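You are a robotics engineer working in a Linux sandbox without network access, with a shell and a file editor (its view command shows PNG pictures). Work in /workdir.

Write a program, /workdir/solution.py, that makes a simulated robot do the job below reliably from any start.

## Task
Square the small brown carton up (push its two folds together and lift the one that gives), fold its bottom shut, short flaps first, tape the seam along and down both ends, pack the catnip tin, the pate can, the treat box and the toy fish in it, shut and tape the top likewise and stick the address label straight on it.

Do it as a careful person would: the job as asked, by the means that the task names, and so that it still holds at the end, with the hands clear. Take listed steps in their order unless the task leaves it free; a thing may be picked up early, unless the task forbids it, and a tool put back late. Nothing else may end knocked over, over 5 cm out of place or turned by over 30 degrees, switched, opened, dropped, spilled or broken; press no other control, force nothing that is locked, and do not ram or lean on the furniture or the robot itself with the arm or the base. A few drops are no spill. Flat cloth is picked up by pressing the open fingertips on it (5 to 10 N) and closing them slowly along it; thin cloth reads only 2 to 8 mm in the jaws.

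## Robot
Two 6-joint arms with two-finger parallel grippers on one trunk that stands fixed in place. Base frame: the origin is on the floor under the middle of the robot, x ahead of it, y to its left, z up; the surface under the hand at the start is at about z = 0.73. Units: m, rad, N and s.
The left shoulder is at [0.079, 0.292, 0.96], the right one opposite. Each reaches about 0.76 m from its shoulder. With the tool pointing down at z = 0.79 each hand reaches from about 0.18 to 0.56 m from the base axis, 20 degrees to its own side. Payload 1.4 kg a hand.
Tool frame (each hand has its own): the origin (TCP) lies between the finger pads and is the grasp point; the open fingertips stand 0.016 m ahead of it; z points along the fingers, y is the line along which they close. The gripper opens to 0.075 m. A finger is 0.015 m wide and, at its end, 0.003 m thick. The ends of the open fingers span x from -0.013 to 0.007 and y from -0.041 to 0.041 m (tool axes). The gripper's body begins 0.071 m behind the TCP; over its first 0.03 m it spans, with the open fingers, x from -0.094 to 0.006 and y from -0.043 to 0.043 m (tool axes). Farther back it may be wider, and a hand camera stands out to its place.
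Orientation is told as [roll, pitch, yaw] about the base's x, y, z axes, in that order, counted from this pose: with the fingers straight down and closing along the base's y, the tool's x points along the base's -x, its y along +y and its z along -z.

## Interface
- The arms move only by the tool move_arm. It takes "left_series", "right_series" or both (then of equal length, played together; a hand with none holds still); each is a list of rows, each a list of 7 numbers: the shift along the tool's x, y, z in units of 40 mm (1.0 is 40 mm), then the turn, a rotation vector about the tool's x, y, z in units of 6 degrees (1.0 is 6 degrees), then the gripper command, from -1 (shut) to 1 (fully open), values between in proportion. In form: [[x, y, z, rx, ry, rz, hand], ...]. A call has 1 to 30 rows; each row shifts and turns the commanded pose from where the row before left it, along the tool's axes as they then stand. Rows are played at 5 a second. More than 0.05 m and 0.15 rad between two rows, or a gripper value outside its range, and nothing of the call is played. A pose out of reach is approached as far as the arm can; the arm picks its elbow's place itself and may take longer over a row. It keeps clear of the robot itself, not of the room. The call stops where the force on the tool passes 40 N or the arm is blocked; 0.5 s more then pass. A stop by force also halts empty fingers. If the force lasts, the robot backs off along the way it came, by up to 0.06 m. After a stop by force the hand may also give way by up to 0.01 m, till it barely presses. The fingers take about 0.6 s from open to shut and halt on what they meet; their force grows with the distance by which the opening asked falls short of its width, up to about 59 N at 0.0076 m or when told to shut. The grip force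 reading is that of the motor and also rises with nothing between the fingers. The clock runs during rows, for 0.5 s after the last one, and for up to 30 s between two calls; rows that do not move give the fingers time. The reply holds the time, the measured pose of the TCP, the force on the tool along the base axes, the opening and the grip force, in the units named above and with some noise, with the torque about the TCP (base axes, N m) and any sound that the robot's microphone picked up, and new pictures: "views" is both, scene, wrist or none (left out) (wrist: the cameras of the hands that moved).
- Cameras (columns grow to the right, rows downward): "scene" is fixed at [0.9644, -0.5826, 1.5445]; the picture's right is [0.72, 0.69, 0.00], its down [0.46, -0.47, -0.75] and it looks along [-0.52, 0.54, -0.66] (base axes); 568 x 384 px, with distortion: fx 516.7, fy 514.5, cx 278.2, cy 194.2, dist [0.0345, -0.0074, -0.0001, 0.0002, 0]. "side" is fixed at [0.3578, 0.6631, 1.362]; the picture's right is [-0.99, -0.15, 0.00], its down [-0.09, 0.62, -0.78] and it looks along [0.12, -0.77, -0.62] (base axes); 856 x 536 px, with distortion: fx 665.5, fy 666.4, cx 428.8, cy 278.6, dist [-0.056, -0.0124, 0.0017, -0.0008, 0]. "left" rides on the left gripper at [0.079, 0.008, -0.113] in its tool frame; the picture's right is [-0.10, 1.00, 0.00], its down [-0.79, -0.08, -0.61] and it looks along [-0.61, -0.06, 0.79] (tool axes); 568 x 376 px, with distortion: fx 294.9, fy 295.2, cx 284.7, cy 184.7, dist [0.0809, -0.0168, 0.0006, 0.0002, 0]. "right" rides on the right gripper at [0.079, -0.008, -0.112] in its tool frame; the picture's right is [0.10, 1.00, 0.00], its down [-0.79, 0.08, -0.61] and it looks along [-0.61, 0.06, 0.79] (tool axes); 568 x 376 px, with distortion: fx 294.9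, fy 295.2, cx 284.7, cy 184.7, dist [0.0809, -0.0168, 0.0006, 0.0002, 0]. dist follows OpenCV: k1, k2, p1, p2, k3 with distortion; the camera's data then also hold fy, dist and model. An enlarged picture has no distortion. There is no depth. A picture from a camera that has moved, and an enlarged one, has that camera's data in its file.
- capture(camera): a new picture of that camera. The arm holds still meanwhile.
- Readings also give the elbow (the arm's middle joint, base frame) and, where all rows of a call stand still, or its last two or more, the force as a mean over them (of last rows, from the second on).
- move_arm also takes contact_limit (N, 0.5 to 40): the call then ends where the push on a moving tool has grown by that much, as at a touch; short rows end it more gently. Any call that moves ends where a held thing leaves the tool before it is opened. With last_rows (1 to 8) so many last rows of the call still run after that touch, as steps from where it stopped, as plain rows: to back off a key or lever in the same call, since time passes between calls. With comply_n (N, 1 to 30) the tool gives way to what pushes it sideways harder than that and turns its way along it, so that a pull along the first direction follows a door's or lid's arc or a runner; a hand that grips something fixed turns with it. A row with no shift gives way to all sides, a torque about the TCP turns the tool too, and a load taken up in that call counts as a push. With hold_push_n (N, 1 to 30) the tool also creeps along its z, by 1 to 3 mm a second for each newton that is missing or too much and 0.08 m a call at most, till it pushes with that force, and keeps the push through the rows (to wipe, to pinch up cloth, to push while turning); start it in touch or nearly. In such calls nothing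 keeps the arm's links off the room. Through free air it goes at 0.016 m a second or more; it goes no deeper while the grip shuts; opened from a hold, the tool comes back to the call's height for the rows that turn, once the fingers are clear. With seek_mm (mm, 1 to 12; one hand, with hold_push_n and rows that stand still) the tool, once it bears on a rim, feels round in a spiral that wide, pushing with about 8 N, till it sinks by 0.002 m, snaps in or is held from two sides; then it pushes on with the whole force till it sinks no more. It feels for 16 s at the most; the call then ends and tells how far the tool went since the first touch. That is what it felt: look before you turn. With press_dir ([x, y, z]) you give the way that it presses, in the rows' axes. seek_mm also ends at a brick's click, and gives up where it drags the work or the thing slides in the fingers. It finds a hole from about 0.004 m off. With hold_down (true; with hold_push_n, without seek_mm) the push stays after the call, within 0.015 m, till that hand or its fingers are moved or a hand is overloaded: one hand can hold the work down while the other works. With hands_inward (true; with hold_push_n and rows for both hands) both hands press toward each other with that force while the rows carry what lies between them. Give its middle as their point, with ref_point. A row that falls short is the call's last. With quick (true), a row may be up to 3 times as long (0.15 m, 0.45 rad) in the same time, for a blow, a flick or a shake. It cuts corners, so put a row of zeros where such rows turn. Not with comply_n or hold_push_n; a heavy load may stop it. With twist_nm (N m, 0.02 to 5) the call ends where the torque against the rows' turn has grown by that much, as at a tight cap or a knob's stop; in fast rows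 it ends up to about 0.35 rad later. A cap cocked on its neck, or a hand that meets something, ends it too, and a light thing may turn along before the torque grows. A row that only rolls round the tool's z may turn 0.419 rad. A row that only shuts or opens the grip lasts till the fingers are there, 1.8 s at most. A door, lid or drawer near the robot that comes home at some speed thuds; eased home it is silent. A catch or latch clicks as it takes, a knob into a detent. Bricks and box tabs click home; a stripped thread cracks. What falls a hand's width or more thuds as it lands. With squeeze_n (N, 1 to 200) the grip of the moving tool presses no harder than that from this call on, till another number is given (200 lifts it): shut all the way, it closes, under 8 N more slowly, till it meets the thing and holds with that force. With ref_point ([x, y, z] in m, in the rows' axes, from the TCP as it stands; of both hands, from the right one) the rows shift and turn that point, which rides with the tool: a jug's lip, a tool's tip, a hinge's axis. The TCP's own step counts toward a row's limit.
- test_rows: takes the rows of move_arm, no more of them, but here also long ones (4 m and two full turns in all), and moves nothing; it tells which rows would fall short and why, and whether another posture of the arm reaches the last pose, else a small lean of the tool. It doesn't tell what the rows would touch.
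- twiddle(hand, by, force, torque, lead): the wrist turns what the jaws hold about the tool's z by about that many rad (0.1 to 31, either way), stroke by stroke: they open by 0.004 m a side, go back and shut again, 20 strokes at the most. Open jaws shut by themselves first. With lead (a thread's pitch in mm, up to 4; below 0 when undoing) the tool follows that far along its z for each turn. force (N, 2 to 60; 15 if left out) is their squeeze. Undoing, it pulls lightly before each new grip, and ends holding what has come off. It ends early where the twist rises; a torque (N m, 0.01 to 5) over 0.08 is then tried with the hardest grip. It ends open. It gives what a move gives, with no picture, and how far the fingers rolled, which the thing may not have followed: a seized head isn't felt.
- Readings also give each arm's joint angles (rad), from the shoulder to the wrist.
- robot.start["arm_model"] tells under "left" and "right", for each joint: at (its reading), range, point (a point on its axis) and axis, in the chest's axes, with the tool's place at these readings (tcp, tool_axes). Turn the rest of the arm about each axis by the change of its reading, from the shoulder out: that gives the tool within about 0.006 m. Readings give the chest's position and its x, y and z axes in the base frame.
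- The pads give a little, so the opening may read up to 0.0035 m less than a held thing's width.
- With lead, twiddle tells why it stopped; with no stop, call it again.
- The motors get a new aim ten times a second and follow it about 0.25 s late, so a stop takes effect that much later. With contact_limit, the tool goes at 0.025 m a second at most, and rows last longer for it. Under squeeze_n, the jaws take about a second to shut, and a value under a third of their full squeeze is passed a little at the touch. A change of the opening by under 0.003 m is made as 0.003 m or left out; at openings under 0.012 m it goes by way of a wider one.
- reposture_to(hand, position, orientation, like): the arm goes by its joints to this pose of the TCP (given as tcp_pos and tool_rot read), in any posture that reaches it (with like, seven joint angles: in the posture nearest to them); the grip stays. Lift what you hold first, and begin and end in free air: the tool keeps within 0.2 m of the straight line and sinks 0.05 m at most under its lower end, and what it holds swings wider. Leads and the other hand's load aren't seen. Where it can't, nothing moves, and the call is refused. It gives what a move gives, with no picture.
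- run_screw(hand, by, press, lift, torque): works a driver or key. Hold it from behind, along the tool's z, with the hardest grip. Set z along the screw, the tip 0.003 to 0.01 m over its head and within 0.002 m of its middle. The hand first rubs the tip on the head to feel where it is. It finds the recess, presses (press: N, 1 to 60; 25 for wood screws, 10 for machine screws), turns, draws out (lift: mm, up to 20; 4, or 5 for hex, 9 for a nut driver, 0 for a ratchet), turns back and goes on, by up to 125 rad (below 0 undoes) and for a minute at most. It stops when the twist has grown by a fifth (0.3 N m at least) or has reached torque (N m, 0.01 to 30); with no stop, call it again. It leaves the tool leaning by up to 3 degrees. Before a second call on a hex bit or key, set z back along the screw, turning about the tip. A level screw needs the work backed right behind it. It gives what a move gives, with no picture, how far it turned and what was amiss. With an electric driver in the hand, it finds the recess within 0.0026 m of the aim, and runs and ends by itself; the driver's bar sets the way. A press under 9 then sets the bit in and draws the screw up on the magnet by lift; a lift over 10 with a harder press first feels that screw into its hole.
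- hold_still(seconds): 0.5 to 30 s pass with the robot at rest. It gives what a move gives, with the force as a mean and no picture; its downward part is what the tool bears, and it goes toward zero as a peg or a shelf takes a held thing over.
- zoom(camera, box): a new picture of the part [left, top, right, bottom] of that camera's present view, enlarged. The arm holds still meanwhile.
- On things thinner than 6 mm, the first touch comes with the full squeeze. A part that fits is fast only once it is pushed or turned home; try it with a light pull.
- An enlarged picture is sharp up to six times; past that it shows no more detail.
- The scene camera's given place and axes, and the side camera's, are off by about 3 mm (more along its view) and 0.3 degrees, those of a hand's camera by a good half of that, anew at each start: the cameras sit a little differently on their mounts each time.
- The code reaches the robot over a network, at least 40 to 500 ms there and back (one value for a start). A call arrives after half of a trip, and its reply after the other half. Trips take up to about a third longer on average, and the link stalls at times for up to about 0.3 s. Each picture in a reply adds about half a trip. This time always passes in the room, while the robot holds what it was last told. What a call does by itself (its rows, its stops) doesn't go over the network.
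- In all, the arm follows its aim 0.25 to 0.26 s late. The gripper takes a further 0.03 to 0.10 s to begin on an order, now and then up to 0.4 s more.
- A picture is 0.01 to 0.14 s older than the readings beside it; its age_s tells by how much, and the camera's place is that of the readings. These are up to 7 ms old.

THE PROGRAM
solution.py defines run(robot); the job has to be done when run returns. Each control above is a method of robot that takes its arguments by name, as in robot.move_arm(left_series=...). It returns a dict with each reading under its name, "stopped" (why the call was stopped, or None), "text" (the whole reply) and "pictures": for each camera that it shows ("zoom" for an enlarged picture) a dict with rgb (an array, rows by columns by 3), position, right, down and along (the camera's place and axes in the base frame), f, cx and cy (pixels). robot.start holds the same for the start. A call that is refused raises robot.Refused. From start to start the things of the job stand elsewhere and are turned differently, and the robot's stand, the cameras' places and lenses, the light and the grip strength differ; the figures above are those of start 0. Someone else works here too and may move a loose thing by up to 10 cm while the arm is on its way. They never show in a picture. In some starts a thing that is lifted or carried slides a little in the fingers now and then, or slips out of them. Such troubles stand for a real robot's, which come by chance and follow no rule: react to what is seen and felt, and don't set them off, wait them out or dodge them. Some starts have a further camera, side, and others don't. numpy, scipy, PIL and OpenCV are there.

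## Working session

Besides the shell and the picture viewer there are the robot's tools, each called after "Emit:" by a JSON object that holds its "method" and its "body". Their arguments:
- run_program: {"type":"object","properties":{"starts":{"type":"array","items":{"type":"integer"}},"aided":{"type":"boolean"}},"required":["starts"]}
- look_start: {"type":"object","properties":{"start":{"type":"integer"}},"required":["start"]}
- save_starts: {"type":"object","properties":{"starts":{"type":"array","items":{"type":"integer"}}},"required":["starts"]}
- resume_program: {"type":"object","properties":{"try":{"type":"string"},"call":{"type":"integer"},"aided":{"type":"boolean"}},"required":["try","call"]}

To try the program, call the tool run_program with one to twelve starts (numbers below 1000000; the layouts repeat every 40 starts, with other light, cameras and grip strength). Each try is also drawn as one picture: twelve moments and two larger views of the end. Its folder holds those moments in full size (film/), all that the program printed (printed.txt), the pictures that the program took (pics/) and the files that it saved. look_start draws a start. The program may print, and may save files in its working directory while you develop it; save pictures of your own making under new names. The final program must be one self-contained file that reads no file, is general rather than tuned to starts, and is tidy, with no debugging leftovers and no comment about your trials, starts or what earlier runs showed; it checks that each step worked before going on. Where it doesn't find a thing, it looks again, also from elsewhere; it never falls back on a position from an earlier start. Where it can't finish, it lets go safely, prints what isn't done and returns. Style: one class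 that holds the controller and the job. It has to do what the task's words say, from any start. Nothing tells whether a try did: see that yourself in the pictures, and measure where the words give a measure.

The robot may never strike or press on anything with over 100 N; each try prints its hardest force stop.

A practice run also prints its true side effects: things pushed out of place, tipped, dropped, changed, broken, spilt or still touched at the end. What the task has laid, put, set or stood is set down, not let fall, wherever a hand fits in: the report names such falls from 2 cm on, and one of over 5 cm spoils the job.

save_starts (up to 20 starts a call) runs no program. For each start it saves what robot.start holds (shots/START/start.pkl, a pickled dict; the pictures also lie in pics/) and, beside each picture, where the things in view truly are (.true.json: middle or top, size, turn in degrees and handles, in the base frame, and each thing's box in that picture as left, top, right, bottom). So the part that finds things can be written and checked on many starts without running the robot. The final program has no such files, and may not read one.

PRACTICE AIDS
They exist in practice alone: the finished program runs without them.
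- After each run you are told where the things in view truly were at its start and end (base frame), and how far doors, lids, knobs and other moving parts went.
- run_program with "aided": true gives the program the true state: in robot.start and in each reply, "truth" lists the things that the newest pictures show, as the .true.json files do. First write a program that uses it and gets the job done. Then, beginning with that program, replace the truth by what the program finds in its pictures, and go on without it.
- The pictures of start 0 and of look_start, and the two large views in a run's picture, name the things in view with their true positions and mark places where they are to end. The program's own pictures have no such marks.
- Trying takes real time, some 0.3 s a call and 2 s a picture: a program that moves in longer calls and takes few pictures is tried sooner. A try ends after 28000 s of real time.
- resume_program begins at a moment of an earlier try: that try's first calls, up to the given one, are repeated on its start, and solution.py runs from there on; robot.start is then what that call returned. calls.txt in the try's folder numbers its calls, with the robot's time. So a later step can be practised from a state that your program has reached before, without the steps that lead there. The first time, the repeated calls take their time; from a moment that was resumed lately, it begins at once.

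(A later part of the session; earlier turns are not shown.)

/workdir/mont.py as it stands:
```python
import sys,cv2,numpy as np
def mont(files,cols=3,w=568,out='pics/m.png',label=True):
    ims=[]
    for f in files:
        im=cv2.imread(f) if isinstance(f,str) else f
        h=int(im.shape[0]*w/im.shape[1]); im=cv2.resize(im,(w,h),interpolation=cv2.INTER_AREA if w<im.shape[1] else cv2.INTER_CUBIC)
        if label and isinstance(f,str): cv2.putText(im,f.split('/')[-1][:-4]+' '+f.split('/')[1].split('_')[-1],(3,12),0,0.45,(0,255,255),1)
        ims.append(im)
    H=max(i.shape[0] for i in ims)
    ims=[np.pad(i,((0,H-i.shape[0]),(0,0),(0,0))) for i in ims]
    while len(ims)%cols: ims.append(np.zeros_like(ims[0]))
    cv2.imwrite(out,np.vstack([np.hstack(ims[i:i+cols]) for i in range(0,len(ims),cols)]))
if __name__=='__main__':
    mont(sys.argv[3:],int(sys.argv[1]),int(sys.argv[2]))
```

```bash
cd /workdir; cat src/60_looking.py src/65_seeing.py src/70_goods.py
```

```text
    # ------------------------------------------------------------ looking and calibrating

    def look(self, hand):
        """A picture of a hand's camera with its true pose and the part that the arms hide."""
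        self.stay(hand, views="wrist")
        picture = dict(self.reply["pictures"][hand], pose=self.here(hand) @ self.mount[hand], tint=self.tint[hand])
        own, other = placed(self.here(hand), hand_balls(hand, self.jaws(hand))), self.balls(OTHER[hand])
        picture["hidden"] = hidden_by(picture, [own[:18:2], own[1:18:2], own[12:29], *np.split(other, (HAND_BALLS, -LINK_BALLS, -5))])
        picture["id"] = hand, self.robot.shots[hand]  #dev
        return picture

    def views(self):
        """A picture from each free hand, parked and with its fingers shut."""
        free = [hand for hand in HANDS if hand not in self.carried]
        self.park(*free)
        self.opening.update(dict.fromkeys(free, 0.0))
        return [self.look(hand) for hand in free]

    def look_at(self, middle, radius, screens=(), earlier=()):
        """A picture of a level disc from where a free hand sees it best, and from elsewhere than the earlier ones."""
        points, boxes = np.vstack([middle, oval(*middle, radius, radius)]), self.boxes()
        free = [hand for hand in HANDS if hand not in self.carried]
        self.opening.update(dict.fromkeys(free, 0.0))
        arms = {hand: [self.balls(OTHER[hand])] for hand in free}

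        def rate(least, hand, q):
            T = chain(hand, q * MIRROR[hand])[0]
            camera = T @ self.mount[hand]
            eye = camera[:3, 3]
            worth = (0.3 + unit(eye - middle)[2]) / (0.6 + np.linalg.norm(eye - middle))
            worth *= min([1] + [np.linalg.norm(eye - picture["pose"][:3, 3]) / 0.12 for picture in earlier])
            if worth > least:
                seen = in_view(dict(self.lens[hand], pose=camera), points)
                worth *= np.mean(seen & ~covered(eye, points, screens) if worth * seen.mean() ** 2 > least else seen) ** 2
            return worth if worth <= least or self.ease(hand, [T], boxes, arms[hand], 0.7) > 0.7 else -np.inf

        _, (hand, q) = self.best(rate, free, np.random.default_rng(len(earlier)).uniform(*LOOKING_RANGE, (3000, 6)), enough=np.inf)
        self.travel(hand, self.solve(hand, chain(hand, q * MIRROR[hand])[0]))
        return self.look(hand)

    def calibrate(self):
        """Look over the bench from many postures and fit each arm's errors to the mat's grid."""
        self.opening = {h: 0.0 for h in HANDS}
        sights, pictures = {h: [] for h in HANDS}, {h: [] for h in HANDS}
        for left, right in zip([*SURVEY, PARKED], [*SURVEY[::-1], PARKED]):
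            self.turn_joints(left=left, right=right * MIRROR[RIGHT])
            for hand in HANDS:
                self.lens[hand] = picture = self.look(hand)
                pictures[hand].append((self.joints(hand), picture))
                found = left is not PARKED and pose_on_grid(picture, picture["pose"], self.here(hand)[:3, 3])
                if found:
                    sights[hand].append((self.joints(hand), *found))
        require(min(map(len, sights.values())) >= 4, "the mat's grid is not seen well enough to calibrate the arms")
        self.fit_arms(sights)
        for hand in HANDS:
            mat = np.median(np.vstack([p["rgb"][mat_mask(p["rgb"]) > 0] for _, p in pictures[hand]]), axis=0)
            self.tint[hand] = np.float32(MAT_TINT * mat[1] / mat)
        return [dict(picture, pose=true_pose(h, q, self.errors[h]) @ self.mount[h], tint=self.tint[h])
                for h in HANDS for q, picture in pictures[h]]

    def fit_arms(self, sights):
        slips = [(camera @ inverse(self.mount[h]) - chain(h, q)[0])[:2, 3] for h in HANDS for q, camera, _ in sights[h]]
        self.grid_shift = np.r_[np.angle(np.exp(2j * np.pi / GRID * np.array(slips)).sum(0)) * GRID / (2 * np.pi), 0]
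        for hand in HANDS:
            self.errors[hand], self.mount[hand] = fit_arm(hand, sights[hand], self.mount[hand], self.grid_shift)
            self.note("calibration", hand, len(sights[hand]), (self.errors[hand] * 1000).round(), self.grid_shift, np.array([np.linalg.norm(wrap((true_pose(hand, q, self.errors[hand]) - c @ inverse(self.mount[hand]))[:3, 3], GRID)) * 1000 for q, c, _ in sights[hand]]).round(1))  #dev

    # ------------------------------------------------------------ seeing where things are

    def screens(self, *but):
        """The faces of the tall things, which may hide others."""
        faces = [face for name in (CARD, FEEDER) if name in self.things and name not in but
                 for face in posed(self.things[name], looks_of(name))]
        if CARTON in self.things and CARTON not in but:
            faces += carton_looks(self.things[CARTON], self.shear, self.flaps)
        return faces

    def tiles(self, near, radius, height, yaws):
        """Guesses 0.1 m apart that cover the table within this radius."""
        steps = np.arange(-8, 9) * 0.1
        spots = [np.add(near[:2], step) for step in itertools.product(steps, steps) if np.hypot(*step) <= radius]
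        return [level(x, y, height, yaw) for x, y in spots for yaw in yaws
                if self.front - 0.05 < x < self.front + 0.6 and -0.8 < y < self.side + 0.05]

    def search(self, name, pictures, near, radius):
        """Whether these pictures show a thing within this radius; if so, it is remembered."""
        yaws = SQUARE * np.arange({TIN: 1, CAN: 1, BOX: 2, CARD: 1}.get(name, 4))
        guesses = self.tiles(near, radius, MAT + GUN_HEIGHT * (name == GUN), yaws)
        return self.recognise(name, pictures, guesses, 0.05, SQUARE / 2)

    def recognise(self, name, pictures, guesses, reach, turn, needed=RECOGNISED):
        taken = [self.things[other][:3, 3] for other in ROUND if other != name and other in self.things]
        score, T = locate(pictures, looks_of(name), guesses, reach, turn * (name not in ROUND), self.screens(name), taken)
        self.note("see", name, round(score, 2), T[:2, 3], round(np.degrees(yaw_of(T))))  #dev
        if score > needed:
            self.remember(name, T)
            if name == FEEDER:
                self.remember(LABEL, T @ ON_FEEDER)
        return score > needed

    def survey(self):
        """Calibrate, and find the mat's edges and everything on it."""
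        pictures = self.calibrate()
        xs, ys = np.arange(0.05, 0.8, 0.004), np.arange(-0.6, 0.8, 0.004)
        plane = np.stack(np.broadcast_arrays(xs[:, None], ys, MAT), -1)
        mat = sum(cv2.remap(mat_mask(p["rgb"]) & ~p["hidden"], np.float32(project(p, plane)), None, cv2.INTER_NEAREST)
                  for p in pictures) >= 2
        self.front, self.side = xs[mat.sum(1) > 60].min(), ys[mat.sum(0) > 25].max()
        self.solids["table"] = [(pose((self.front + 0.415, self.side - 0.725, MAT - 0.02)), vec(0.44, 0.735, 0.02))]
        self.note("mat", self.front, self.side); self.record("survey", None, pictures)  #dev
        middle = vec(self.front + 0.25, self.side - 0.35, MAT)
        for name in (CARD, FEEDER, GUN, *SIZE):
            if not self.search(name, pictures, middle, 0.55):
                self.find(name, middle)
        self.gun_home = self.things[GUN]
        self.find_carton(pictures, middle, [(ON_LONG_WALL, self.shear)])

    def see(self, name, hand):
        """Look at a thing from where the hand is, and go looking for it if it is not there."""
        pictures, opening = [self.look(hand)], self.opening[hand]
        self.record("see", name, pictures)  #dev
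        if not self.recognise(name, pictures, [self.things[name]], 0.012, 0.25):
            self.find(name, self.things[name][:3, 3])
            self.park(OTHER[hand])
            self.opening[hand] = opening

    def find(self, name, near):
        """Look for a thing round the place where it should be, and then all over the table."""
        pictures = []
        for spot in [near, near] + [vec(self.front + 0.2, self.side - aside, MAT) for aside in (0.65, 0.9, 0.4, 0.15)]:
            pictures.append(self.look_at(spot, 0.12, screens=self.screens(name), earlier=pictures))
            self.record("find", name, pictures)  #dev
            if self.search(name, pictures, spot, 0.15 if len(pictures) == 1 else 0.3):
                return
        raise RuntimeError(f"the {name} is nowhere to be seen")

    def see_carton(self):
        """Bring the carton's pose and shape up to date."""
        if not self.carton_seen:
            pictures, K = self.views(), self.things[CARTON]
            self.pictures = pictures
            self.record("carton", None, pictures)  #dev
            bases = {(stance, half): K @ level(0, 0, 0, half * np.pi) @ inverse(stance_pose(stance, self.shear, self.flaps))
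                     for stance in STANCES for half in (0, 1)}
            stance, half = max(bases, key=lambda key: bases[key][2, 2] - 0.01 * key[1])
            guess = level(*K[:2, 3], MAT, yaw_of(bases[stance, half]))
            fit = fit_carton(pictures, [guess], 0.1, 0.5, stance, self.shear, np.roll(self.flaps, 2 * half, axis=1), self.screens(CARTON))
            untouched = self.carried and apart(K, fit[1])[0] < 0.012
            if not self.accept_carton(GLIMPSED if untouched else CERTAIN, *fit):
                shapes = [(stance, SQUARE) for stance in STANCES] + [(ON_LONG_WALL, shear) for shear in (FLAT, 0.5, 1.0)]
                self.find_carton(pictures, K[:3, 3], shapes[:1 if self.flaps.min() > 1.2 else 4 if self.flaps.max() > 1.5 else 7])
        self.carton_seen = True
        return True

    def find_carton(self, pictures, near, shapes):
        """Try these stances and shears all round a place, with further pictures until the fit is good."""
        guesses = self.tiles(near, 0.3, MAT, SQUARE * np.arange(4))
        for needed in np.linspace(CERTAIN, RECOGNISED, 3):
            fit = max((fit_carton(pictures, guesses, 0.05, SQUARE / 2, *shape, self.flaps, self.screens(CARTON))
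                       for shape in shapes), key=lambda fit: fit[0])
            if self.accept_carton(needed, *fit):
                return
            self.pictures = pictures = [*pictures, self.look_at(fit[1][:3, 3] if fit[0] > 0.4 else near, 0.2, earlier=pictures)]
        raise RuntimeError("the carton is not recognised")

    def accept_carton(self, needed, score, K, shear, flaps):
        self.note("see carton", round(score, 2), K[:3, 3], "yaw %.0f up %.0f shear %.0f" % (np.degrees(yaw_of(K)), K[2, 2], np.degrees(shear)), np.degrees(flaps[0]).round())  #dev
        if score > needed:
            self.shear, self.flaps = shear, flaps
            self.remember(CARTON, K)
        return score > needed

    def see_tape(self):
        """Whether both long flaps are browner near the seam than farther out, all along it."""
        self.see_carton()
        spots = apply(self.things[CARTON] @ SEAM, list(itertools.product(np.linspace(-0.09, 0.09, 10), (-0.012, 0.012), (0,))))
        beside = spots + np.outer(np.resize((-0.04, 0.04), len(spots)), self.things[CARTON][:3, 1])
        contrast = np.array([brownness(picture, spots) - brownness(picture, beside) for picture in self.pictures])
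        self.note("tape", *[(100 * np.nan_to_num(c)).astype(int) for c in contrast])  #dev
        return (contrast > 0.07).any(0).mean() > 0.75

    def see_label(self):
        """Whether the label lies on the carton's top."""
        self.see_carton()
        guesses = [self.things[CARTON] @ SEAM @ pose((x, y, 0)) for x in (-0.03, 0.03) for y in (-0.03, 0.03)]
        return self.recognise(LABEL, self.pictures, guesses, 0.03, 0.5, CERTAIN + 0.05)

    def label_waits(self):
        """Whether the label lies on its feeder."""
        T = self.things[FEEDER] @ ON_FEEDER
        pictures = [self.look_at(T[:3, 3], 0.08, self.screens(FEEDER))]
        self.record("label", None, pictures)  #dev
        self.park(*HANDS)
        return self.recognise(LABEL, pictures, [T], 0.02, 0.3, CERTAIN)

    def see_gun_in_hand(self):
        """The gun may have swivelled between the pads under its own weight."""
        pads = pose(self.carried[LEFT][1][:3, 3], rot(SQUARE * X))
        pictures, guess = [self.look(LEFT)], self.here(LEFT) @ inverse(self.carried[LEFT][1]) @ pads
        self.record("grip", guess, pictures)  #dev
        faces = posed(inverse(pads), looks_of(GUN))
        score, T = max((align(pictures, faces, guess @ pose(slide * X), 0, 0.25, 0.001, ())
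                        for slide in np.linspace(-0.004, 0.004, 9)), key=lambda fit: fit[0])
        self.note("see grip", round(score, 2), np.degrees(apart(guess, T)[1]).round(1))  #dev
        if score > GLIMPSED and apart(guess, T)[1] > 0.04:
            self.carried[LEFT] = GUN, pads @ inverse(T) @ self.here(LEFT)

    # ------------------------------------------------------------ carrying things

    def remember(self, name, T):
        self.things[name] = T
        self.solids[name] = (carton_panels(T, self.shear, self.flaps) if name == CARTON
                             else [(T @ pose(middle), vec(*half)) for middle, half in PARTS[name]])

    @contextlib.contextmanager
    def as_if_holding(self, hand, name, grasp):
        real, self.carried = self.carried, {**self.carried, hand: (name, grasp)}
        try:
            yield
        finally:
            self.carried = real

    def check_hold(self, hand):
        name, grasp = self.carried[hand]
        if self.jaws(hand) < GRIPPED[name] / 2:
            T = self.here(hand) @ inverse(grasp)
            del self.carried[hand]
            self.remember(name, level(*T[:2, 3], self.things[name][2, 3], yaw_of(T)))
            self.mislaid.append(name)
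            raise RuntimeError(f"the {name} is not in the hand")

    def pick_up(self, hand, name, grasp):
        """Take a thing, after a last look at it from close by."""
        expected = self.things[name]
        self.park(OTHER[hand])
        self.reach(hand, shifted(expected @ grasp, HOVER * Z))
        self.see(name, hand)
        distance, angle = apart(expected, self.things[name])
        require(distance < 0.015 and angle < 0.25, f"the {name} is not where it was")
        target = self.things[name] @ grasp
        self.reach(hand, shifted(target, 0.035 * Z), 0.003)
        self.move(0.03, **{hand: target})
        self.settle(hand, tries=2)
        self.grip(200 if name == GUN else SOFT_SQUEEZE, **{hand: 0.0})
        self.carried[hand] = name, grasp
        del self.solids[name]
        self.move(0.06, **{hand: shifted(target, 0.03 * Z)})
        self.check_hold(hand)

    def put_down(self, hand, T):
        name, grasp = self.carried[hand]
        self.reach(hand, shifted(T @ grasp, 0.03 * Z))
        self.check_hold(hand)
        self.move(0.04, **{hand: shifted(T @ grasp, -0.002 * Z)})
        self.release(hand, T, 0.02)
        self.move(**{hand: shifted(T @ grasp, HOVER * Z)})

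    def release(self, hand, T, play):
        name, _ = self.carried.pop(hand)
        self.remember(name, T)
        self.stay(hand)
        self.grip(**{hand: GRIPPED[name] + play})

    # ------------------------------------------------------------ the goods

    def packing_grasp(self, name, T):
        """How easily the right hand takes a thing at T in the way that packing needs, and that grasp."""
        self.opening[RIGHT] = GRIPPED[name] + 0.022
        boxes = self.boxes(name)
        grasps = [grasp_on(name, yaw, STOWAGE[name][3]) for yaw in grasp_yaws(name)]
        ease, (grasp,) = self.best(lambda least, G: self.ease(RIGHT, hovering(T @ G), boxes, least=least), grasps, enough=0.7)
        return ease, grasp

    def is_aside(self, name):
        T = self.things[name]
        return T[1, 3] < min(-0.29, self.side - 0.73) and self.packing_grasp(name, T)[0] > 0.35

    def set_aside(self, name):
        """Take one of the goods to a free place on the right, or else nearer to the right arm."""
        T, boxes = self.things[name], self.boxes(name)
        self.opening = dict.fromkeys(HANDS, GRIPPED[name] + 0.022)

        def rate(least, hand, askew, lean, tilt, yaw):
            quality = 1 - 0.4 * (hand == LEFT) - 0.4 * abs(askew) - 0.8 * abs(lean) - 0.15 * abs(tilt)
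            poses = hovering(T @ grasp_on(name, yaw + askew, tilt, lean))
            return quality * min(1, self.ease(hand, poses, boxes, least=0.45 * max(least, 0)) / 0.45)

        ease, (hand, askew, lean, tilt, yaw) = self.best(
            rate, (RIGHT, LEFT), (0,) if name in ROUND else (0, 0.35, -0.35), (0, 0.2, -0.2, 0.35, -0.35)[:5 if name == FISH else 3],
            (0, -0.2, 0.2, -0.4, -0.55, -0.7, -0.8, -0.88), grasp_yaws(name), enough=0.88)
        self.note("pick", name, hand, round(ease, 2), [askew, lean, tilt, yaw])  #dev
        if ease < 0.1:
            return self.rake(name)
        grasp, aligned = grasp_on(name, yaw + askew, tilt, lean), grasp_on(name, yaw, tilt)
        edge = min(-0.31, self.side - 0.75)
        spots = sorted(itertools.product(np.arange(self.front + 0.05, 0.65, 0.03), np.arange(-0.7, 0.3, 0.03)),
                       key=lambda spot: np.hypot(spot[0] - 0.34, spot[1] + 0.45) + 2 * max(0, spot[1] - edge))
        others = self.boxes("table", name)

        def rate_place(least, spot, turn):
            place = level(*spot, MAT, yaw_of(T) + turn)
            room = min(ball_gaps(placed(place, outline(*SIZE[name][:2], 0.005)), others).min() / 0.04 - 0.4,
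                       1 if spot[1] < edge else 0.2)
            room = room if room <= least else min(room, self.ease(hand, hovering(place @ aligned), boxes, least=least))
            return room if room <= max(least, 0.3) else min(room, max(self.packing_grasp(name, place)[0], 0.3))

        room, (spot, turn) = self.best(rate_place, spots, (0, -0.5, 0.5, -1, 1, -1.5, 1.5), enough=0.55)
        self.note("pick", "spot", round(room, 2), vec(*spot), turn)  #dev
        require(room > 0, f"there is no free place for the {name}")
        self.pick_up(hand, name, grasp)
        self.carried[hand] = name, aligned
        self.put_down(hand, level(*spot, MAT, yaw_of(T) + turn))

    def rake(self, name):
        """Draw a thing that cannot be gripped nearer, with the fingertips over its far edge."""
        T = self.things[name]
        hand = LEFT if T[1, 3] > 0 else RIGHT
        self.opening[hand] = 0.0
        outward = np.arctan2(T[1, 3] - 0.3 * SIGN[hand], T[0, 3] - 0.06)
        top = apply(T, vec(-0.018 * (name == BOX) * np.sign(T[:3, 0] @ heading(outward)), 0, SIZE[name][2] - 0.008))

        def plan(beyond, tilt, roll):
            on = level(*top, outward) @ tool(beyond * X, X * np.sin(tilt) - Z * np.cos(tilt), Y) @ level(0, 0, 0, roll)
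            return [shifted(on, 0.03 * Z), on, shifted(on, -0.1 * heading(outward))]

        above, on, drawn = plan(*self.pick(hand, plan, (0.045, 0.035, 0.028, 0.02, 0.01, 0), (0.6, 0.8, 0.9, 1.0, 1.1),
                                           (0, 0.75, -0.75), but=(name,), enough=0.15))
        self.park(OTHER[hand])
        self.reach(hand, above)
        self.push[hand] = -3 * Z, TIP * Z
        self.move(0.04, **{hand: on})
        self.move(0.04, **{hand: drawn})
        self.push.clear()
        self.move(**{hand: shifted(drawn, HOVER * Z)})
        self.remember(name, shifted(T, -0.08 * heading(outward)))
        self.see(name, hand)

    def clear_mat(self):
        for name in sorted(SIZE, key=lambda name: np.linalg.norm(self.things[name][:2, 3] - (0.06, -0.3))):
            self.achieve(lambda: self.is_aside(name), lambda: self.set_aside(name), tries=6, park=False)

    def way_out(self, T, slide):
        """Poses of the right hand that lead up out of the carton from T, each nudged to where it has most room."""
        boxes, scale = self.boxes("table"), vec(1, 1, 0, 8, 8, 8)

        def nudged(T, x):
            return pose(T[:3, 3] + (x * scale)[:3], rot((x * scale)[3:]) @ T[:3, :3])

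        def misfit(x, T):
            q = self.posture(RIGHT, nudged(T, x))
            room = np.r_[ball_gaps(self.balls(RIGHT, q), boxes).min(0), joint_margins(q) / 8]
            return np.r_[np.maximum(1 - room / EASY_GAP, 0) ** 2, 20 * x]

        way = [T, shifted(T, 0.003 * Z - slide), shifted(T, 0.02 * Z - slide)]
        while way[-1][2, 3] < MAT + 0.235:
            T = shifted(way[-1], 0.02 * Z)
            way.append(nudged(T, least_squares(misfit, np.zeros(6), args=(T,), x_scale=0.005, max_nfev=12).x))
        self.note("pick", "way", [round(self.ease(RIGHT, [T], self.boxes(*SIZE)), 2) for T in way])  #dev
        return way

    def packing_ease(self, K, least):
        return self.ease(RIGHT, [T for name in STOWAGE for T in hovering(K @ stowed(name)[1])], self.boxes(CARTON, *SIZE), least=least)

    def stow(self, name):
        """Set one of the goods down on its place in the carton."""
        self.bring_carton(self.packing_ease, *PACKING_PLACE)
        ease, grasp = self.packing_grasp(name, self.things[name])
        if ease < 0.1:
            return self.set_aside(name)
        self.pick_up(RIGHT, name, grasp)
        K = self.things[CARTON]
        self.see_carton()
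        require(apart(K, self.things[CARTON])[0] < 0.02, "the carton is not where it was")
        place, target = (self.things[CARTON] @ T for T in stowed(name))
        way = self.way_out(target, STOWAGE[name][2] * K[:3, 0])
        self.reach(RIGHT, way[-1])
        self.check_hold(RIGHT)
        for stretch in (way[:7:-1], way[7:3:-1], way[3::-1]):
            self.settle(RIGHT, within=0.0025, tries=2)
            self.move(0.06, right=stretch)
            self.err("stow", RIGHT)  #dev
            require(np.linalg.norm(self.lag(RIGHT)) < 0.014, "the hand does not get into the carton")
        self.snap("in", K[:3, 3] + .1 * Z, .45, ("scene",))  #dev
        self.release(RIGHT, place, 0.01)
        self.move(0.08, right=way[1:])

    def is_packed(self, name):
        return all(abs(apply(inverse(self.things[CARTON]), self.things[name][:3, 3])) < (LENGTH / 2, WIDTH / 2, 0.06))

    def spread_flaps(self):
        def spreading_ease(K, least):
            return 1.3 * min(self.straddling_plan(K, hand, pair, SPREADING, least / 1.3)[0] for hand in HANDS)

        pair = SHORT if self.flaps[0, SHORT::2].max() > -0.3 else LONG
        self.bring_carton(spreading_ease, *PACKING_PLACE)
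        self.spread_pair(pair)

    def pack(self):
        """Bend the flaps outward, so that the hand fits in, and set the goods down inside."""
        self.achieve(lambda: self.see_carton() and self.flaps[0].max() < -0.3, self.spread_flaps, tries=6)
        for name in STOWAGE:
            self.achieve(lambda: self.is_packed(name), lambda: self.stow(name), tries=6)
```

```bash
cd /workdir; cat ed.py; cat build.py; cat dev/f1.py; cat mockall.sh; cat mock.py | head -120
```

```text
"""from ed import *: sub(file, old, new), cut(file, from_text, to_text, new)"""
import glob
def F(f): return f if '/' in f else glob.glob('/workdir/src/%s*.py'%f)[0]
def sub(f,a,b,all=False):
    f=F(f); s=open(f).read(); assert s.count(a)==1 or (all and a in s),(f,s.count(a),a); open(f,'w').write(s.replace(a,b))
def cut(f,a,b,new):
    f=F(f); s=open(f).read(); i=s.index(a); j=s.index(b,i+1) if b else len(s); open(f,'w').write(s[:i]+new+s[j:])
"""build.py [experiment.py [checkpoint.pkl]]: no argument builds the final program."""
import sys,glob,base64,zlib,pickle
src=''.join(open(f).read() for f in sorted(glob.glob('/workdir/src/*.py')))
if len(sys.argv)==1:
    src=''.join(l for l in src.splitlines(True) if not l.rstrip().endswith('#dev'))
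else:
    st=''
    if len(sys.argv)>2:
        b=open(sys.argv[2],'rb').read(); st=base64.b64encode(zlib.compress(b)).decode(); print('resume at call',pickle.loads(b)['calls'])
    src+=open('/workdir/dev/devlib.py').read()+open('/workdir/dev/draw.py').read()+open(sys.argv[1]).read()+'\nSTATE=%r\n'%st
open('/workdir/solution.py','w').write(src); compile(src,'solution.py','exec')
def experiment(s):
    import time; t0=time.time()
    s.watch=(); s.step=getattr(s,'step',0)
    while s.step<min(len(s.steps()),LAST):
        f=s.steps()[s.step][1]; n=f.__name__
        if n=='turn_over': s.end='top'; s.carton_seen=not MOCK
        if MOCK: print(n)
        f(); s.step+=1; s.mark('%d'%s.step); s.note('DONE',n,'real %.0f cpu %.0f'%(time.time()-t0,time.process_time()))
    s.watch=('address label','','red tape gun'); s.snap('done',s.things[CARTON][:3,3],.4)
LAST=99
def noisy(name,mean,sd):
    f=getattr(Packer,name)
    def g(s,*a):
        r=f(s,*a)
        if MOCK and NOISE:
            e=NOISE*RNG.normal(mean,sd); K=s.things[CARTON]; M=level(*(K[:2,3]+e[:2]/1000),0,np.radians(e[2]))@pose(-K[:3,3]*(1,1,0))
            for k in [n for n in SIZE if s.is_packed(n)]+[CARTON]: s.remember(k,M@s.things[k])
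        return r
    setattr(Dev,name,g)
for a in (('drag_flat',(0,0,0),(9,10,4)),('push_folds',(0,-22,0),(5,7,2)),('tip_up',(-10,0,-2),(6,6,3)),('shift_carton',(0,0,0),(5,5,2)),('roll_over',(-5,0,0),(5,5,3)),
          ('fold_pair',(6,0,-1),(4,4,2)),('crease',(5,0,0),(3,3,2)),('spread_pair',(5,0,0),(4,4,2))): noisy(*a)
#!/bin/sh
# mockall.sh layouts...: problems of the kinematic smoke test
echo "$@" | tr ' ' '\n' | OMP_NUM_THREADS=1 OPENBLAS_NUM_THREADS=1 xargs -P2 -I{} sh -c 'timeout 250 python3 -u mock.py {} > /tmp/mock_{}.txt 2>&1'
for n in "$@"; do awk -v n=$n '/^[a-z_]+$/{s=$0} /TROUBLE|RANGE|near|room -/{ $1=""; if(!seen[$0]++ && c[s]++<2) print n, s, $0} /^mock ok/{ok=1} END{if(!ok) print n, s, "unfinished"}' /tmp/mock_$n.txt; done | sed 's/np.float64//g; s/ require <.*//' | cut -c1-130
"""Kinematic stand-in for smoke tests: python3 mock.py [start]"""
import sys,os,runpy,copy
from kin import *
import geo
class Mock:
    class Refused(Exception): pass
    def __init__(s,n):
        s.start=geo.start(n); L=geo.pickle.load(open('/workdir/w/layouts.pkl','rb'))[n]; s.start['layout']=L; s.truth=list(L['truth'].values()); s.start['truth']=s.truth
        s.T={h:read_pose(s.start,h) for h in SIDES}; s.g={h:1 for h in SIDES}; s.t=0; s.n=0
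    def reply(s,pics=()):
        s.n+=1
        r={'stopped':None,'text':'','time':s.t,'truth':s.truth,'pictures':{c:dict(s.start['pictures'][c if c!='zoom' else 'scene']) for c in pics}}
        for h in SIDES:
            T=s.T[h]; q=ik(h,T); g=SIGN[h]
            r.update({h+'_tcp_pos':T[:3,3].tolist(),h+'_tool_rot':Rotation.from_matrix(T[:3,:3]@DOWN).as_euler('xyz').tolist(),h+'_contact_force':[0,0,0],h+'_torque':[0,0,0],h+'_opening':(s.g[h]+1)*.0375,h+'_grasp_force':0,h+'_joint angles':[-g*q[0],q[1],0,q[2],q[3],np.pi/2+g*q[4],-g*q[5]]})
        return r
    def move_arm(s,left_series=None,right_series=None,views=None,**k):
        if left_series and right_series: assert len(left_series)==len(right_series)
        for h,S in zip(SIDES,(left_series,right_series)):
            if S is None: continue
            assert 1<=len(S)<=30; worst=9
            for r in S:
                r=np.array(r); m=3 if k.get('quick') else 1
                assert np.linalg.norm(r[:3])*.04<=.05*m and np.linalg.norm(r[3:6])*np.radians(6)<=.15*m and abs(r[6])<=1,r
                s.T[h]=s.T[h]@pose(r[:3]*.04,rot(r[3:6]*np.radians(6))); s.g[h]=r[6]
                q=ik(h,s.T[h])
                if margin(q)<worst: worst,wq,wp=margin(q),q,s.T[h][:3,3]
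            if worst<0: print('  mock: call',s.n+1,h,'out of range',wq.round(2),wp.round(3))
        s.t+=len(left_series or right_series)*.2+.7
        return s.reply([h for h,S in zip(SIDES,(left_series,right_series)) if S and views in('wrist','both')]+(['scene'] if views in('scene','both') else []))
    def reposture_to(s,hand,position,orientation,**k): s.T[hand]=pose(position,Rotation.from_euler("xyz",orientation).as_matrix()@DOWN); return s.reply()
    def hold_still(s,seconds): s.t+=seconds; return s.reply()
    def capture(s,camera): return {'pictures':s.reply([camera])['pictures'],'truth':s.truth}
    def zoom(s,camera,box): return {'pictures':s.reply(['zoom'])['pictures'],'truth':s.truth}
if __name__=='__main__':
    m=Mock(int(sys.argv[1]) if len(sys.argv)>1 else 0); d='/tmp/mock'+''.join(sys.argv[1:2]); os.makedirs(d,exist_ok=True); os.chdir(d)
    G=runpy.run_path('/workdir/solution.py'); G.get('Packer',Mock).fit_arms=lambda s,x: setattr(s,'grid_shift',np.zeros(3))
    if G.get('STATE'): m.T=G['pickle'].loads(G['zlib'].decompress(G['base64'].b64decode(G['STATE'])))['command']
    G['run'](m); print('mock ok',m.n,'calls',round(m.t),'s')
```

```bash
cd /workdir; cat dev/devlib.py; cat lib.py; cat sm.sh; cat r
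```

```text
import pickle, base64, zlib, traceback
np.set_printoptions(precision=3, suppress=True, linewidth=220)
import os; MOCK=os.getcwd().startswith('/tmp/mock')
PATIENCE=4; Trouble=RuntimeError; NOISE=float(os.environ.get("NOISE",0)); RNG=np.random.default_rng(int(os.environ.get("SEED",0))+sum(map(ord,os.getcwd())))
DATA=[]; QUIET=False
class Tap:
    """Counts calls, logs them, keeps the newest truth."""
    def __init__(s, robot): s.r=robot; s.start=robot.start; s.Refused=robot.Refused; s.n=0; s.truth={}; s.log=[]; s.owner=None; s.t=0; s.shots=dict.fromkeys(HANDS,0); s.cartons={}
    def __getattr__(s, name):
        def f(**k):
            r=getattr(s.r,name)(**k); s.n+=1; s.t=r.get('time',s.t)
            if r.get('pictures'):
                for t in r.get('truth') or []: s.truth[t['name']]=dict(t,call=s.n)
                for h in HANDS: s.shots[h]+=h in r['pictures']
                C={t['name'].replace('small brown carton','').strip():t for t in r.get('truth') or []}
                if sum(k.endswith(('flap','wall')) for k in C)>=4: s.cartons,s.carton_call=C,s.n
            o=s.owner
            if 'time' in r: s.log.append(dict(n=s.n,r={a:b for a,b in r.items() if a not in('pictures','truth')},cmd=dict(o.command),goal=dict(o.goal),drift=dict(o.drift),moved=[h for h in HANDS if h+'_series' in k]))
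            odd=[l for l in r.get('text','').split('\n') if not l.startswith(('time','stops so far','left_','right_','chest','left joints allow','right joints allow','heard: rip')) and 'of its own' not in l and l.strip()]
            if odd and name!='capture': o.note('TEXT',' | '.join(odd)[:400])
            return r
        return f
class Dev(Packer):
    def __init__(s, robot):
        s.out=open('notes.txt','w'); tap=Tap(robot); tap.owner=s
        if STATE:
            s.__dict__.update(pickle.loads(zlib.decompress(base64.b64decode(STATE)))); s.robot=tap; tap.n=s.calls; s.reply=s.reply if MOCK else robot.start
        else: Packer.__init__(s,tap)
    def note(s,*a):
        a=[[round(float(y),2) if isinstance(y,float) else y for y in x] if isinstance(x,(list,tuple)) else x for x in a]
        print('[%d %.0fs]'%(s.robot.n,s.robot.t),*[round(float(x),4) if isinstance(x,float) else x for x in a],file=s.out,flush=True)
        if MOCK and a and isinstance(a[0],str) and a[0] in('near','RANGE','pick','travel','TROUBLE'): print(' ',s.robot.n,*a)
    def mark(s,name):
        s.reply=s.robot.hold_still(seconds=0.5); s.calls=s.robot.n
        d={k:v for k,v in s.__dict__.items() if k not in('robot','out')}; d['pictures']=[]; d['lens']={h:{k:v for k,v in p.items() if k not in('rgb','layers')} for h,p in s.lens.items()}
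        pickle.dump(d,open('ck_%s.pkl'%name,'wb'))
    def w(s,*p): return vec(*p)+s.off
    def record(s,kind,arg,pics):
        meta=[dict({k:v for k,v in p.items() if k not in('rgb','layers')},hidden=cv2.imencode('.png',p['hidden'].astype(np.uint8))[1]) for p in pics]
        for p in pics: cv2.imwrite('w_%s_%d.jpg'%p['id'],p['rgb'][:,:,::-1],[cv2.IMWRITE_JPEG_QUALITY,96,cv2.IMWRITE_JPEG_SAMPLING_FACTOR,cv2.IMWRITE_JPEG_SAMPLING_FACTOR_444])
        DATA.append(dict(kind=kind,arg=arg,pics=meta,n=s.robot.n,state=pickle.loads(pickle.dumps({k:getattr(s,k,None) for k in('things','shear','flaps','carried','front','side','end','step','mount')})),here={h:s.here(h) for h in HANDS}))
    def snap(s,name,at=None,size=0.5,cams=('scene','side')):
        cams=[c for c in (cams if len(cams)>1 else ('side','scene')) if c in s.robot.start['pictures']][:len(cams)]
        for c in cams:
            if at is None: p=s.robot.capture(camera=c)['pictures'][c]
            else:
                if not hasattr(s,'fixed'): s.fixed={}
                if c not in s.fixed:
                    p=s.robot.capture(camera=c)['pictures'][c]; s.fixed[c]=dict(p,pose=stated_pose(p),rgb=None,shape=p['rgb'].shape)
                p=s.fixed[c]; u,v=project(p,vec(*at)); H,W=p['shape'][:2]; r=min(W/2,p['f']*size/2/np.linalg.norm(p['pose'][:3,3]-at))
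                u=np.clip(u,r,W-r); v=np.clip(v,r*H/W,H-r*H/W)
                p=s.robot.zoom(camera=c,box=[int(u-r),int(v-r*H/W),int(u+r),int(v+r*H/W)])['pictures']['zoom']
            cv2.imwrite('s%04d_%s_%s.jpg'%(s.robot.n,name,c),p['rgb'][:,:,::-1])
        s.tell(name,len(cams))
    def tell(s,name,back=2):
        T={k:t for k,t in s.robot.truth.items() if t['call']>s.robot.n-back}; o=[]
        for k,t in sorted(T.items()):
            k=k.replace('small brown carton','').strip()
            if 'now' in t: o.append('%s=%.0f'%(''.join(x[0] for x in k.split()[:2]),t['now']))
            elif k in getattr(s,'watch',('','red tape gun')) or k not in('','red tape gun','inside','catnip tin','pate can','treat box','toy fish','address label','label feeder'): o.append('%s%s y%s t%s'%(k,t.get('centre'),t.get('yaw'),t.get('tilt')))
        s.note('SNAP',name,' '.join(o))
    def jaws(s,h): return .05 if MOCK else Packer.jaws(s,h)
    def here(s,h): return s.aim(h) if MOCK else Packer.here(s,h)
    def troubled(s,c):
        s.note('TROUBLE',c,' < '.join(x.split()[-1] for x in re.findall(r'line \d+, in \w+',traceback.format_exc())[::-1])); s.snap('trouble',(.45,.05,.85),.8,('scene',))
        s.troubles=getattr(s,'troubles',0)+('not where it was' not in c and 'not in the hand' not in c)
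        if s.troubles>=PATIENCE: raise KeyError('too much trouble')
    def send(s,tracks,*a,**o):
        W={}
        for h in tracks:
            q=min(tracks[h],key=joint_margin)
            if joint_margin(q)<0: s.note('RANGE',h,q.round(2))
        if MOCK and hasattr(s,'solids'):
            for i in range(len(next(iter(tracks.values())))):
                A={h:s.balls(h,tracks[h][i] if h in tracks else None) for h in HANDS}
                W['arms']=min(W.get('arms',1),gap_between(*A.values()))
                for h in tracks:
                    for k,b in s.solids.items():
                        if k!='carton': W[h+' '+k]=min(W.get(h+' '+k,1),ball_gaps(A[h][12:HAND_BALLS] if k=='table' or k in GRIPPED or s.label_hold else A[h],stacked(b)).min())
            W={k:round(v*1000) for k,v in W.items() if v<.001}
            if W: s.note('near',W)
        Packer.send(s,tracks,*a,**o)
    def keep(s,name,p): pickle.dump(p,open('p_%s.pkl'%name,'wb')); return p
    def err(s,name,*hands):
        for h in hands:
            A,B=s.here(h),s.aim(h); s.note(name,h,'tip',apply(A,TIP*Z),'err mm',((apply(A,TIP*Z)-apply(B,TIP*Z))*1000).round(1),'deg',np.degrees(rotvec(A[:3,:3]@B[:3,:3].T)).round(1),'F',s.reply[h+'_contact_force'],'open',s.reply[h+'_opening'])
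def run(robot):
    s=Truthful(robot)
    try: experiment(s)
    except Exception:
        s.note('FAIL',' < '.join(re.findall(r'line \d+, in \w+',traceback.format_exc())[::-1]),traceback.format_exc().strip().split('\n')[-1]); s.err('end',*HANDS); s.snap('end',(.45,.05,.85),.8)
        if MOCK: print(traceback.format_exc()[-900:])
    s.note('END'); pickle.dump(s.robot.log,open('log.pkl','wb')); pickle.dump(DATA,open('data.pkl','wb'))
def truths(s,since,key=None):
    get=lambda:{k.replace('small brown carton','').strip():t for k,t in s.robot.truth.items() if t['call']>since}
    if (key not in get()) if key else sum(k.endswith(('flap','wall')) for k in get())<4: s.robot.capture(camera='scene')
    return get()
def carton_truth(s,T):
    th=[t['now'] if k!='back wall' else 180-t['now'] for k,t in T.items() if k.endswith('wall')]; th=np.radians(th[0] if th else 90); c,n,t=np.cos(th),np.sin(th),.00175
    W=dict(front=vec(0,0,0),left=vec(.105-.075*c+t*n,.075*n+t*(1+c),0),right=vec(-.105-.075*c-t*n,.075*n+t*(1-c),0),back=vec(-.15*c,.15*n+2*t,0)); m=sum(W.values())/4; P=[];Q=[]
    for k,e in T.items():
        a=(k or 'front wall').split()
        if a[-1]=='wall': P.append(W[a[0]]-m); Q.append(e['centre'])
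        if a[-1]=='flap': P.append(W[a[0]]-m+Z*(1 if a[1]=='top' else -1)*(.0507 if a[0] in('front','back') else .047)); Q.append(e['pivot'])
    P,Q=np.array(P),np.array(Q); R=Rotation.align_vectors(Q-Q.mean(0),P-P.mean(0))[0].as_matrix()
    K=pose(s.w(*(Q.mean(0)-R@P.mean(0))),R); A={k.replace('small brown carton ',''):t for k,t in s.robot.truth.items()}
    F=np.radians([[A.get('%s %s flap'%(a,e),{}).get('now',0) for a in ('front','left','back','right')] for e in ('top','bottom')])
    if s.end=='bottom': K,F=K@pose(R=rot(np.pi*Y)),F[::-1,[0,3,2,1]]
    else: th=np.pi-th; F[1]=np.pi/2
    old=s.things.get(CARTON,pose(R=np.stack([-Y,Z,-X],1)))
    if (K[2,1]<0 if th<.3 else np.trace(K[:3,:2].T@old[:3,:2])<0): K,F=K@level(0,0,0,np.pi),np.roll(F,2,axis=1)
    return K,th,F
def thing_truth(s,name,t):
    yaw=np.radians(t['yaw'])
    if name==GUN: return level(*s.w(*t['handles'][0]),yaw)
    if name==FEEDER: return level(*s.w(*t['centre']),yaw+np.pi/2)@inverse(ON_FEEDER)
    old=yaw_of(s.things[name]) if name in s.things else 0
    return level(*s.w(*t['centre'][:2],t['foot_top_z'][0]),old if name in ROUND else yaw if name==FISH else old+wrap(yaw+np.pi/2-old,np.pi))
KEY={GUN:'red tape gun',FEEDER:LABEL}
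class Truthful(Dev):
    """perception drives; in aided runs it is compared with the truth and overruled where it is far off"""
    def attempt(s,f,*a):
        n=s.robot.n
        if MOCK: return None
        if 'truth' not in s.robot.start: return f(s,*a) and None
        try: f(s,*a)
        except Trouble as e: s.note('BAD',str(e))
        return n
    def check(s,name,n):
        if n is None: return
        k=KEY.get(name,name); T=truths(s,n,k)
        if k not in T: return s.note('no truth',name)
        G=thing_truth(s,name,T[k]); P=s.things.get(name,np.eye(4)); d,a=apart(G,P); bad=d>.006 or a>.1
        for r in DATA:
            if r['n']>n: r.setdefault('truth',{}).setdefault(name,G)
        if bad or d>.003 or a>.04: s.note('BAD' if bad else 'off',name,((P-G)[:3,3]*1000).round(),round(np.degrees(a),1),'tilt',T[k]['tilt'])
        if bad:
            s.remember(name,G)
            if name==FEEDER: s.remember(LABEL,G@ON_FEEDER)
    def check_carton(s,n):
        if n is None: return
        if not MOCK and s.robot.carton_call<getattr(s,'touched',0): return s.note('no truth')
        K,th,F=carton_truth(s,truths(s,n) if MOCK else s.robot.cartons); P=s.things.get(CARTON,np.eye(4)); d,a=apart(K,P); e=max(d/.006,a/.05,abs(th-s.shear)/.09,abs(F-s.flaps)[0].max()/.14*(K[2,2]>.5))
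        for r in DATA:
            if r['n']>n: r.setdefault('truth',{}).setdefault(CARTON,(K,th,F))
        if e>.5: s.note('BAD' if e>1 else 'off','carton',K[:3,3],'yaw %.0f up %.2f shear %.0f'%(np.degrees(yaw_of(K)),K[2,2],np.degrees(th)),np.degrees(F).round().astype(int).ravel())
        if e>1: s.shear,s.flaps=th,F; s.remember(CARTON,K)
        s.carton_seen=True
    def park(s,*hands):
        for h in hands:
            if not MOCK and 'truth' in s.robot.start and CARTON in s.things and np.linalg.norm(s.aim(h)[:3,3]-s.things[CARTON][:3,3])<.33 and s.step>1:
                s.touched=s.robot.n-4; s.robot.capture(camera='scene')
            Dev.park(s,h)
    def survey(s):
        s.end='bottom'; s.off=np.zeros(3)
        if MOCK:
            s.turn_joints(left=PARKED,right=PARKED*MIRROR[RIGHT]); s.opening={h:0. for h in HANDS}; s.lens={h:s.look(h) for h in HANDS}; n=0; L=s.robot.start['layout']; s.front,s.side=L['front'],L['side']; s.remember(CARD,L['card']); s.solids['table']=[(pose((s.front+.415,s.side-.725,MAT-.02)),vec(.44,.735,.02))]
        else: n=s.attempt(Dev.survey)
        if n is None: return
        if not MOCK: s.off=np.median([s.things[k][:3,3]-s.robot.truth[k]['centre'] for k in SIZE if k in s.things],0)*(1,1,0); s.note('offset',s.off,s.grid_shift)
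        for name in (FEEDER,GUN,*SIZE): s.check(name,n)
        s.gun_home=s.things[GUN]; s.check_carton(n)
    def see(s,name,hand): s.check(name,s.attempt(Dev.see,name,hand))
    def find(s,name,near):
        if s.gun_home is None: return Dev.find(s,name,near)
        s.check(name,s.attempt(Dev.find,name,near))
    def see_carton(s):
        if not s.carton_seen:
            if MOCK: s.park(*[h for h in HANDS if h not in s.carried])
            s.check_carton(s.attempt(Dev.see_carton))
        s.carton_seen=True; return True
    def see_gun_in_hand(s):
        G=s.carried[LEFT][1]; n=s.attempt(Dev.see_gun_in_hand)
        if n is None: return
        t=truths(s,n,'red tape gun')['red tape gun']; a,b=apply(G@inverse(s.here(LEFT)),[s.w(*t['handles'][0]),s.w(*t['centre'])]); ang=-np.arctan2((b-a)[2],(b-a)[0])
        M=pose(a*[1,0,1],rot(ang*Y)); P=G@inverse(s.carried[LEFT][1]); DATA[-1]['truth']=pose(a,rot(ang*Y))
        s.note('grip true',round(np.degrees(ang),1),(a*1000).round(),'seen',np.degrees(rotvec(P[:3,:3])[1]).round(1),(P[:3,3]*1000).round())
        if np.linalg.norm(apply(M,ROLLER)-apply(P,ROLLER))>.006: s.carried[LEFT]=GUN,inverse(M)@G
    def see_tape(s):
        return MOCK or Dev.see_tape(s) or 'truth' in s.robot.start and s.robot.truth['small brown carton front %s flap'%s.end]['now']>85 and not s.note('BAD tape')
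    def label_waits(s): return not s.label_laid if MOCK else Dev.label_waits(s)
    def see_label(s):
        if MOCK: s.see_carton(); return s.things[LABEL][2,3]>.82
        return Dev.see_label(s)
import glob,pickle,os,sys
exec(''.join(open(f).read() for f in sorted(glob.glob('/workdir/src/*.py'))))
from mont import mont
np.set_printoptions(precision=3,suppress=True,linewidth=220)
def load(f): return pickle.load(open(f,'rb'))
def plane_view(p,origin,u,v,size,res,tick=0.01):
    """picture of the plane origin+a*u+b*v (a right, b up), with tick marks"""
    a=np.arange(size[0],size[1],res); b=np.arange(size[3],size[2],-res)
    P=vec(*origin)+a[None,:,None]*vec(*u)+b[:,None,None]*vec(*v); uv=project(p,P).astype(np.float32)
    im=cv2.remap(p['rgb'][:,:,::-1].copy(),uv[...,0],uv[...,1],cv2.INTER_CUBIC)
    if tick:
        for i in np.arange(np.ceil(size[0]/tick),size[1]/tick):
            for j in np.arange(np.ceil(size[2]/tick),size[3]/tick):
                c=(int(round((i*tick-size[0])/res)),int(round((size[3]-j*tick)/res))); cv2.circle(im,c,1 if (i%5 or j%5) else 3,(255,0,0),-1)
                if i%5==0 and j%5==0: cv2.putText(im,'%d,%d'%(round(i*tick*1000),round(j*tick*1000)),(c[0]+3,c[1]-3),0,.4,(255,255,255),1)
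    return im
def loadpng(f):
    import json
    p=json.load(open(f[:-4]+'.json')); p['rgb']=cv2.imread(f)[:,:,::-1].copy(); p['pose']=stated_pose(p); return p
def records(run,kind=None):
    """perception records of a run with their pictures"""
    d='/workdir/runs/'+run; F={h:sorted(glob.glob(d+'/pics/*_%s.png'%h),key=lambda f:int(f.split('/')[-1].split('_')[0])) for h in HANDS}
    D=[r for r in load(d+'/data.pkl') if kind is None or r['kind'] in kind.split()]
    for r in D:
        r['run']=run
        for p in r['pics']: p['rgb']=cv2.imread(d+'/w_%s_%d.jpg'%p['id'])[:,:,::-1].copy(); p['hidden']=cv2.imdecode(p['hidden'],0)>0; p['pose']=p.get('model',p['pose']); p['tint']=np.float32(p['tint']*(vec(.72/.66,1,.885/.86) if run<'064' else 1))
    return D
def drawn(p,sets,at=None,r=90,size=360):
    """crop round `at` with sets of faces drawn"""
    c=project(p,np.vstack([f[0] for f in sets[0]]).mean(0) if at is None else at); k=size/(2*r); M=np.array([[k,0,size/2-k*c[0]],[0,k,size/2-k*c[1]]])
    im=p['rgb'][:,:,::-1].copy(); im[p['hidden']]//=2; im=cv2.warpAffine(im,M,(size,size),flags=cv2.INTER_CUBIC)
    for faces,col in zip(sets,((255,0,255),(0,255,0),(255,255,0))):
        if not faces: continue
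        P=probes(faces,.006)[0]
        for uv in project(p,P[~covered(p['pose'][:3,3],P,faces)]): cv2.circle(im,tuple(np.clip(M@np.r_[uv,1],-9,999).round().astype(int)),0,col,-1)
    return im
#!/bin/sh
# sm.sh RUN: one compact line per event of each start
for d in $(ls -d runs/$1_start* | sort -t t -k3 -n); do echo "== $d: $(grep DONE $d/notes.txt | tail -1)"; grep -E "TROUBLE|FAIL${2:+|$2}" $d/notes.txt | grep -v "too much" | sed -E 's/ (require|check_hold|send) <//g; s/ < achieve.*//; s/line [0-9]+, in //g; s/ < experiment < run//; s/^\[([0-9]+) [0-9]+s\]/\1/; s/TROUBLE //; s/; the commanded pose is now the measured one//' | cut -c1-${3:-170}; done
#!/bin/sh
cd /workdir; PYTHONPATH=/workdir:$PYTHONPATH exec python3 "$@"
```

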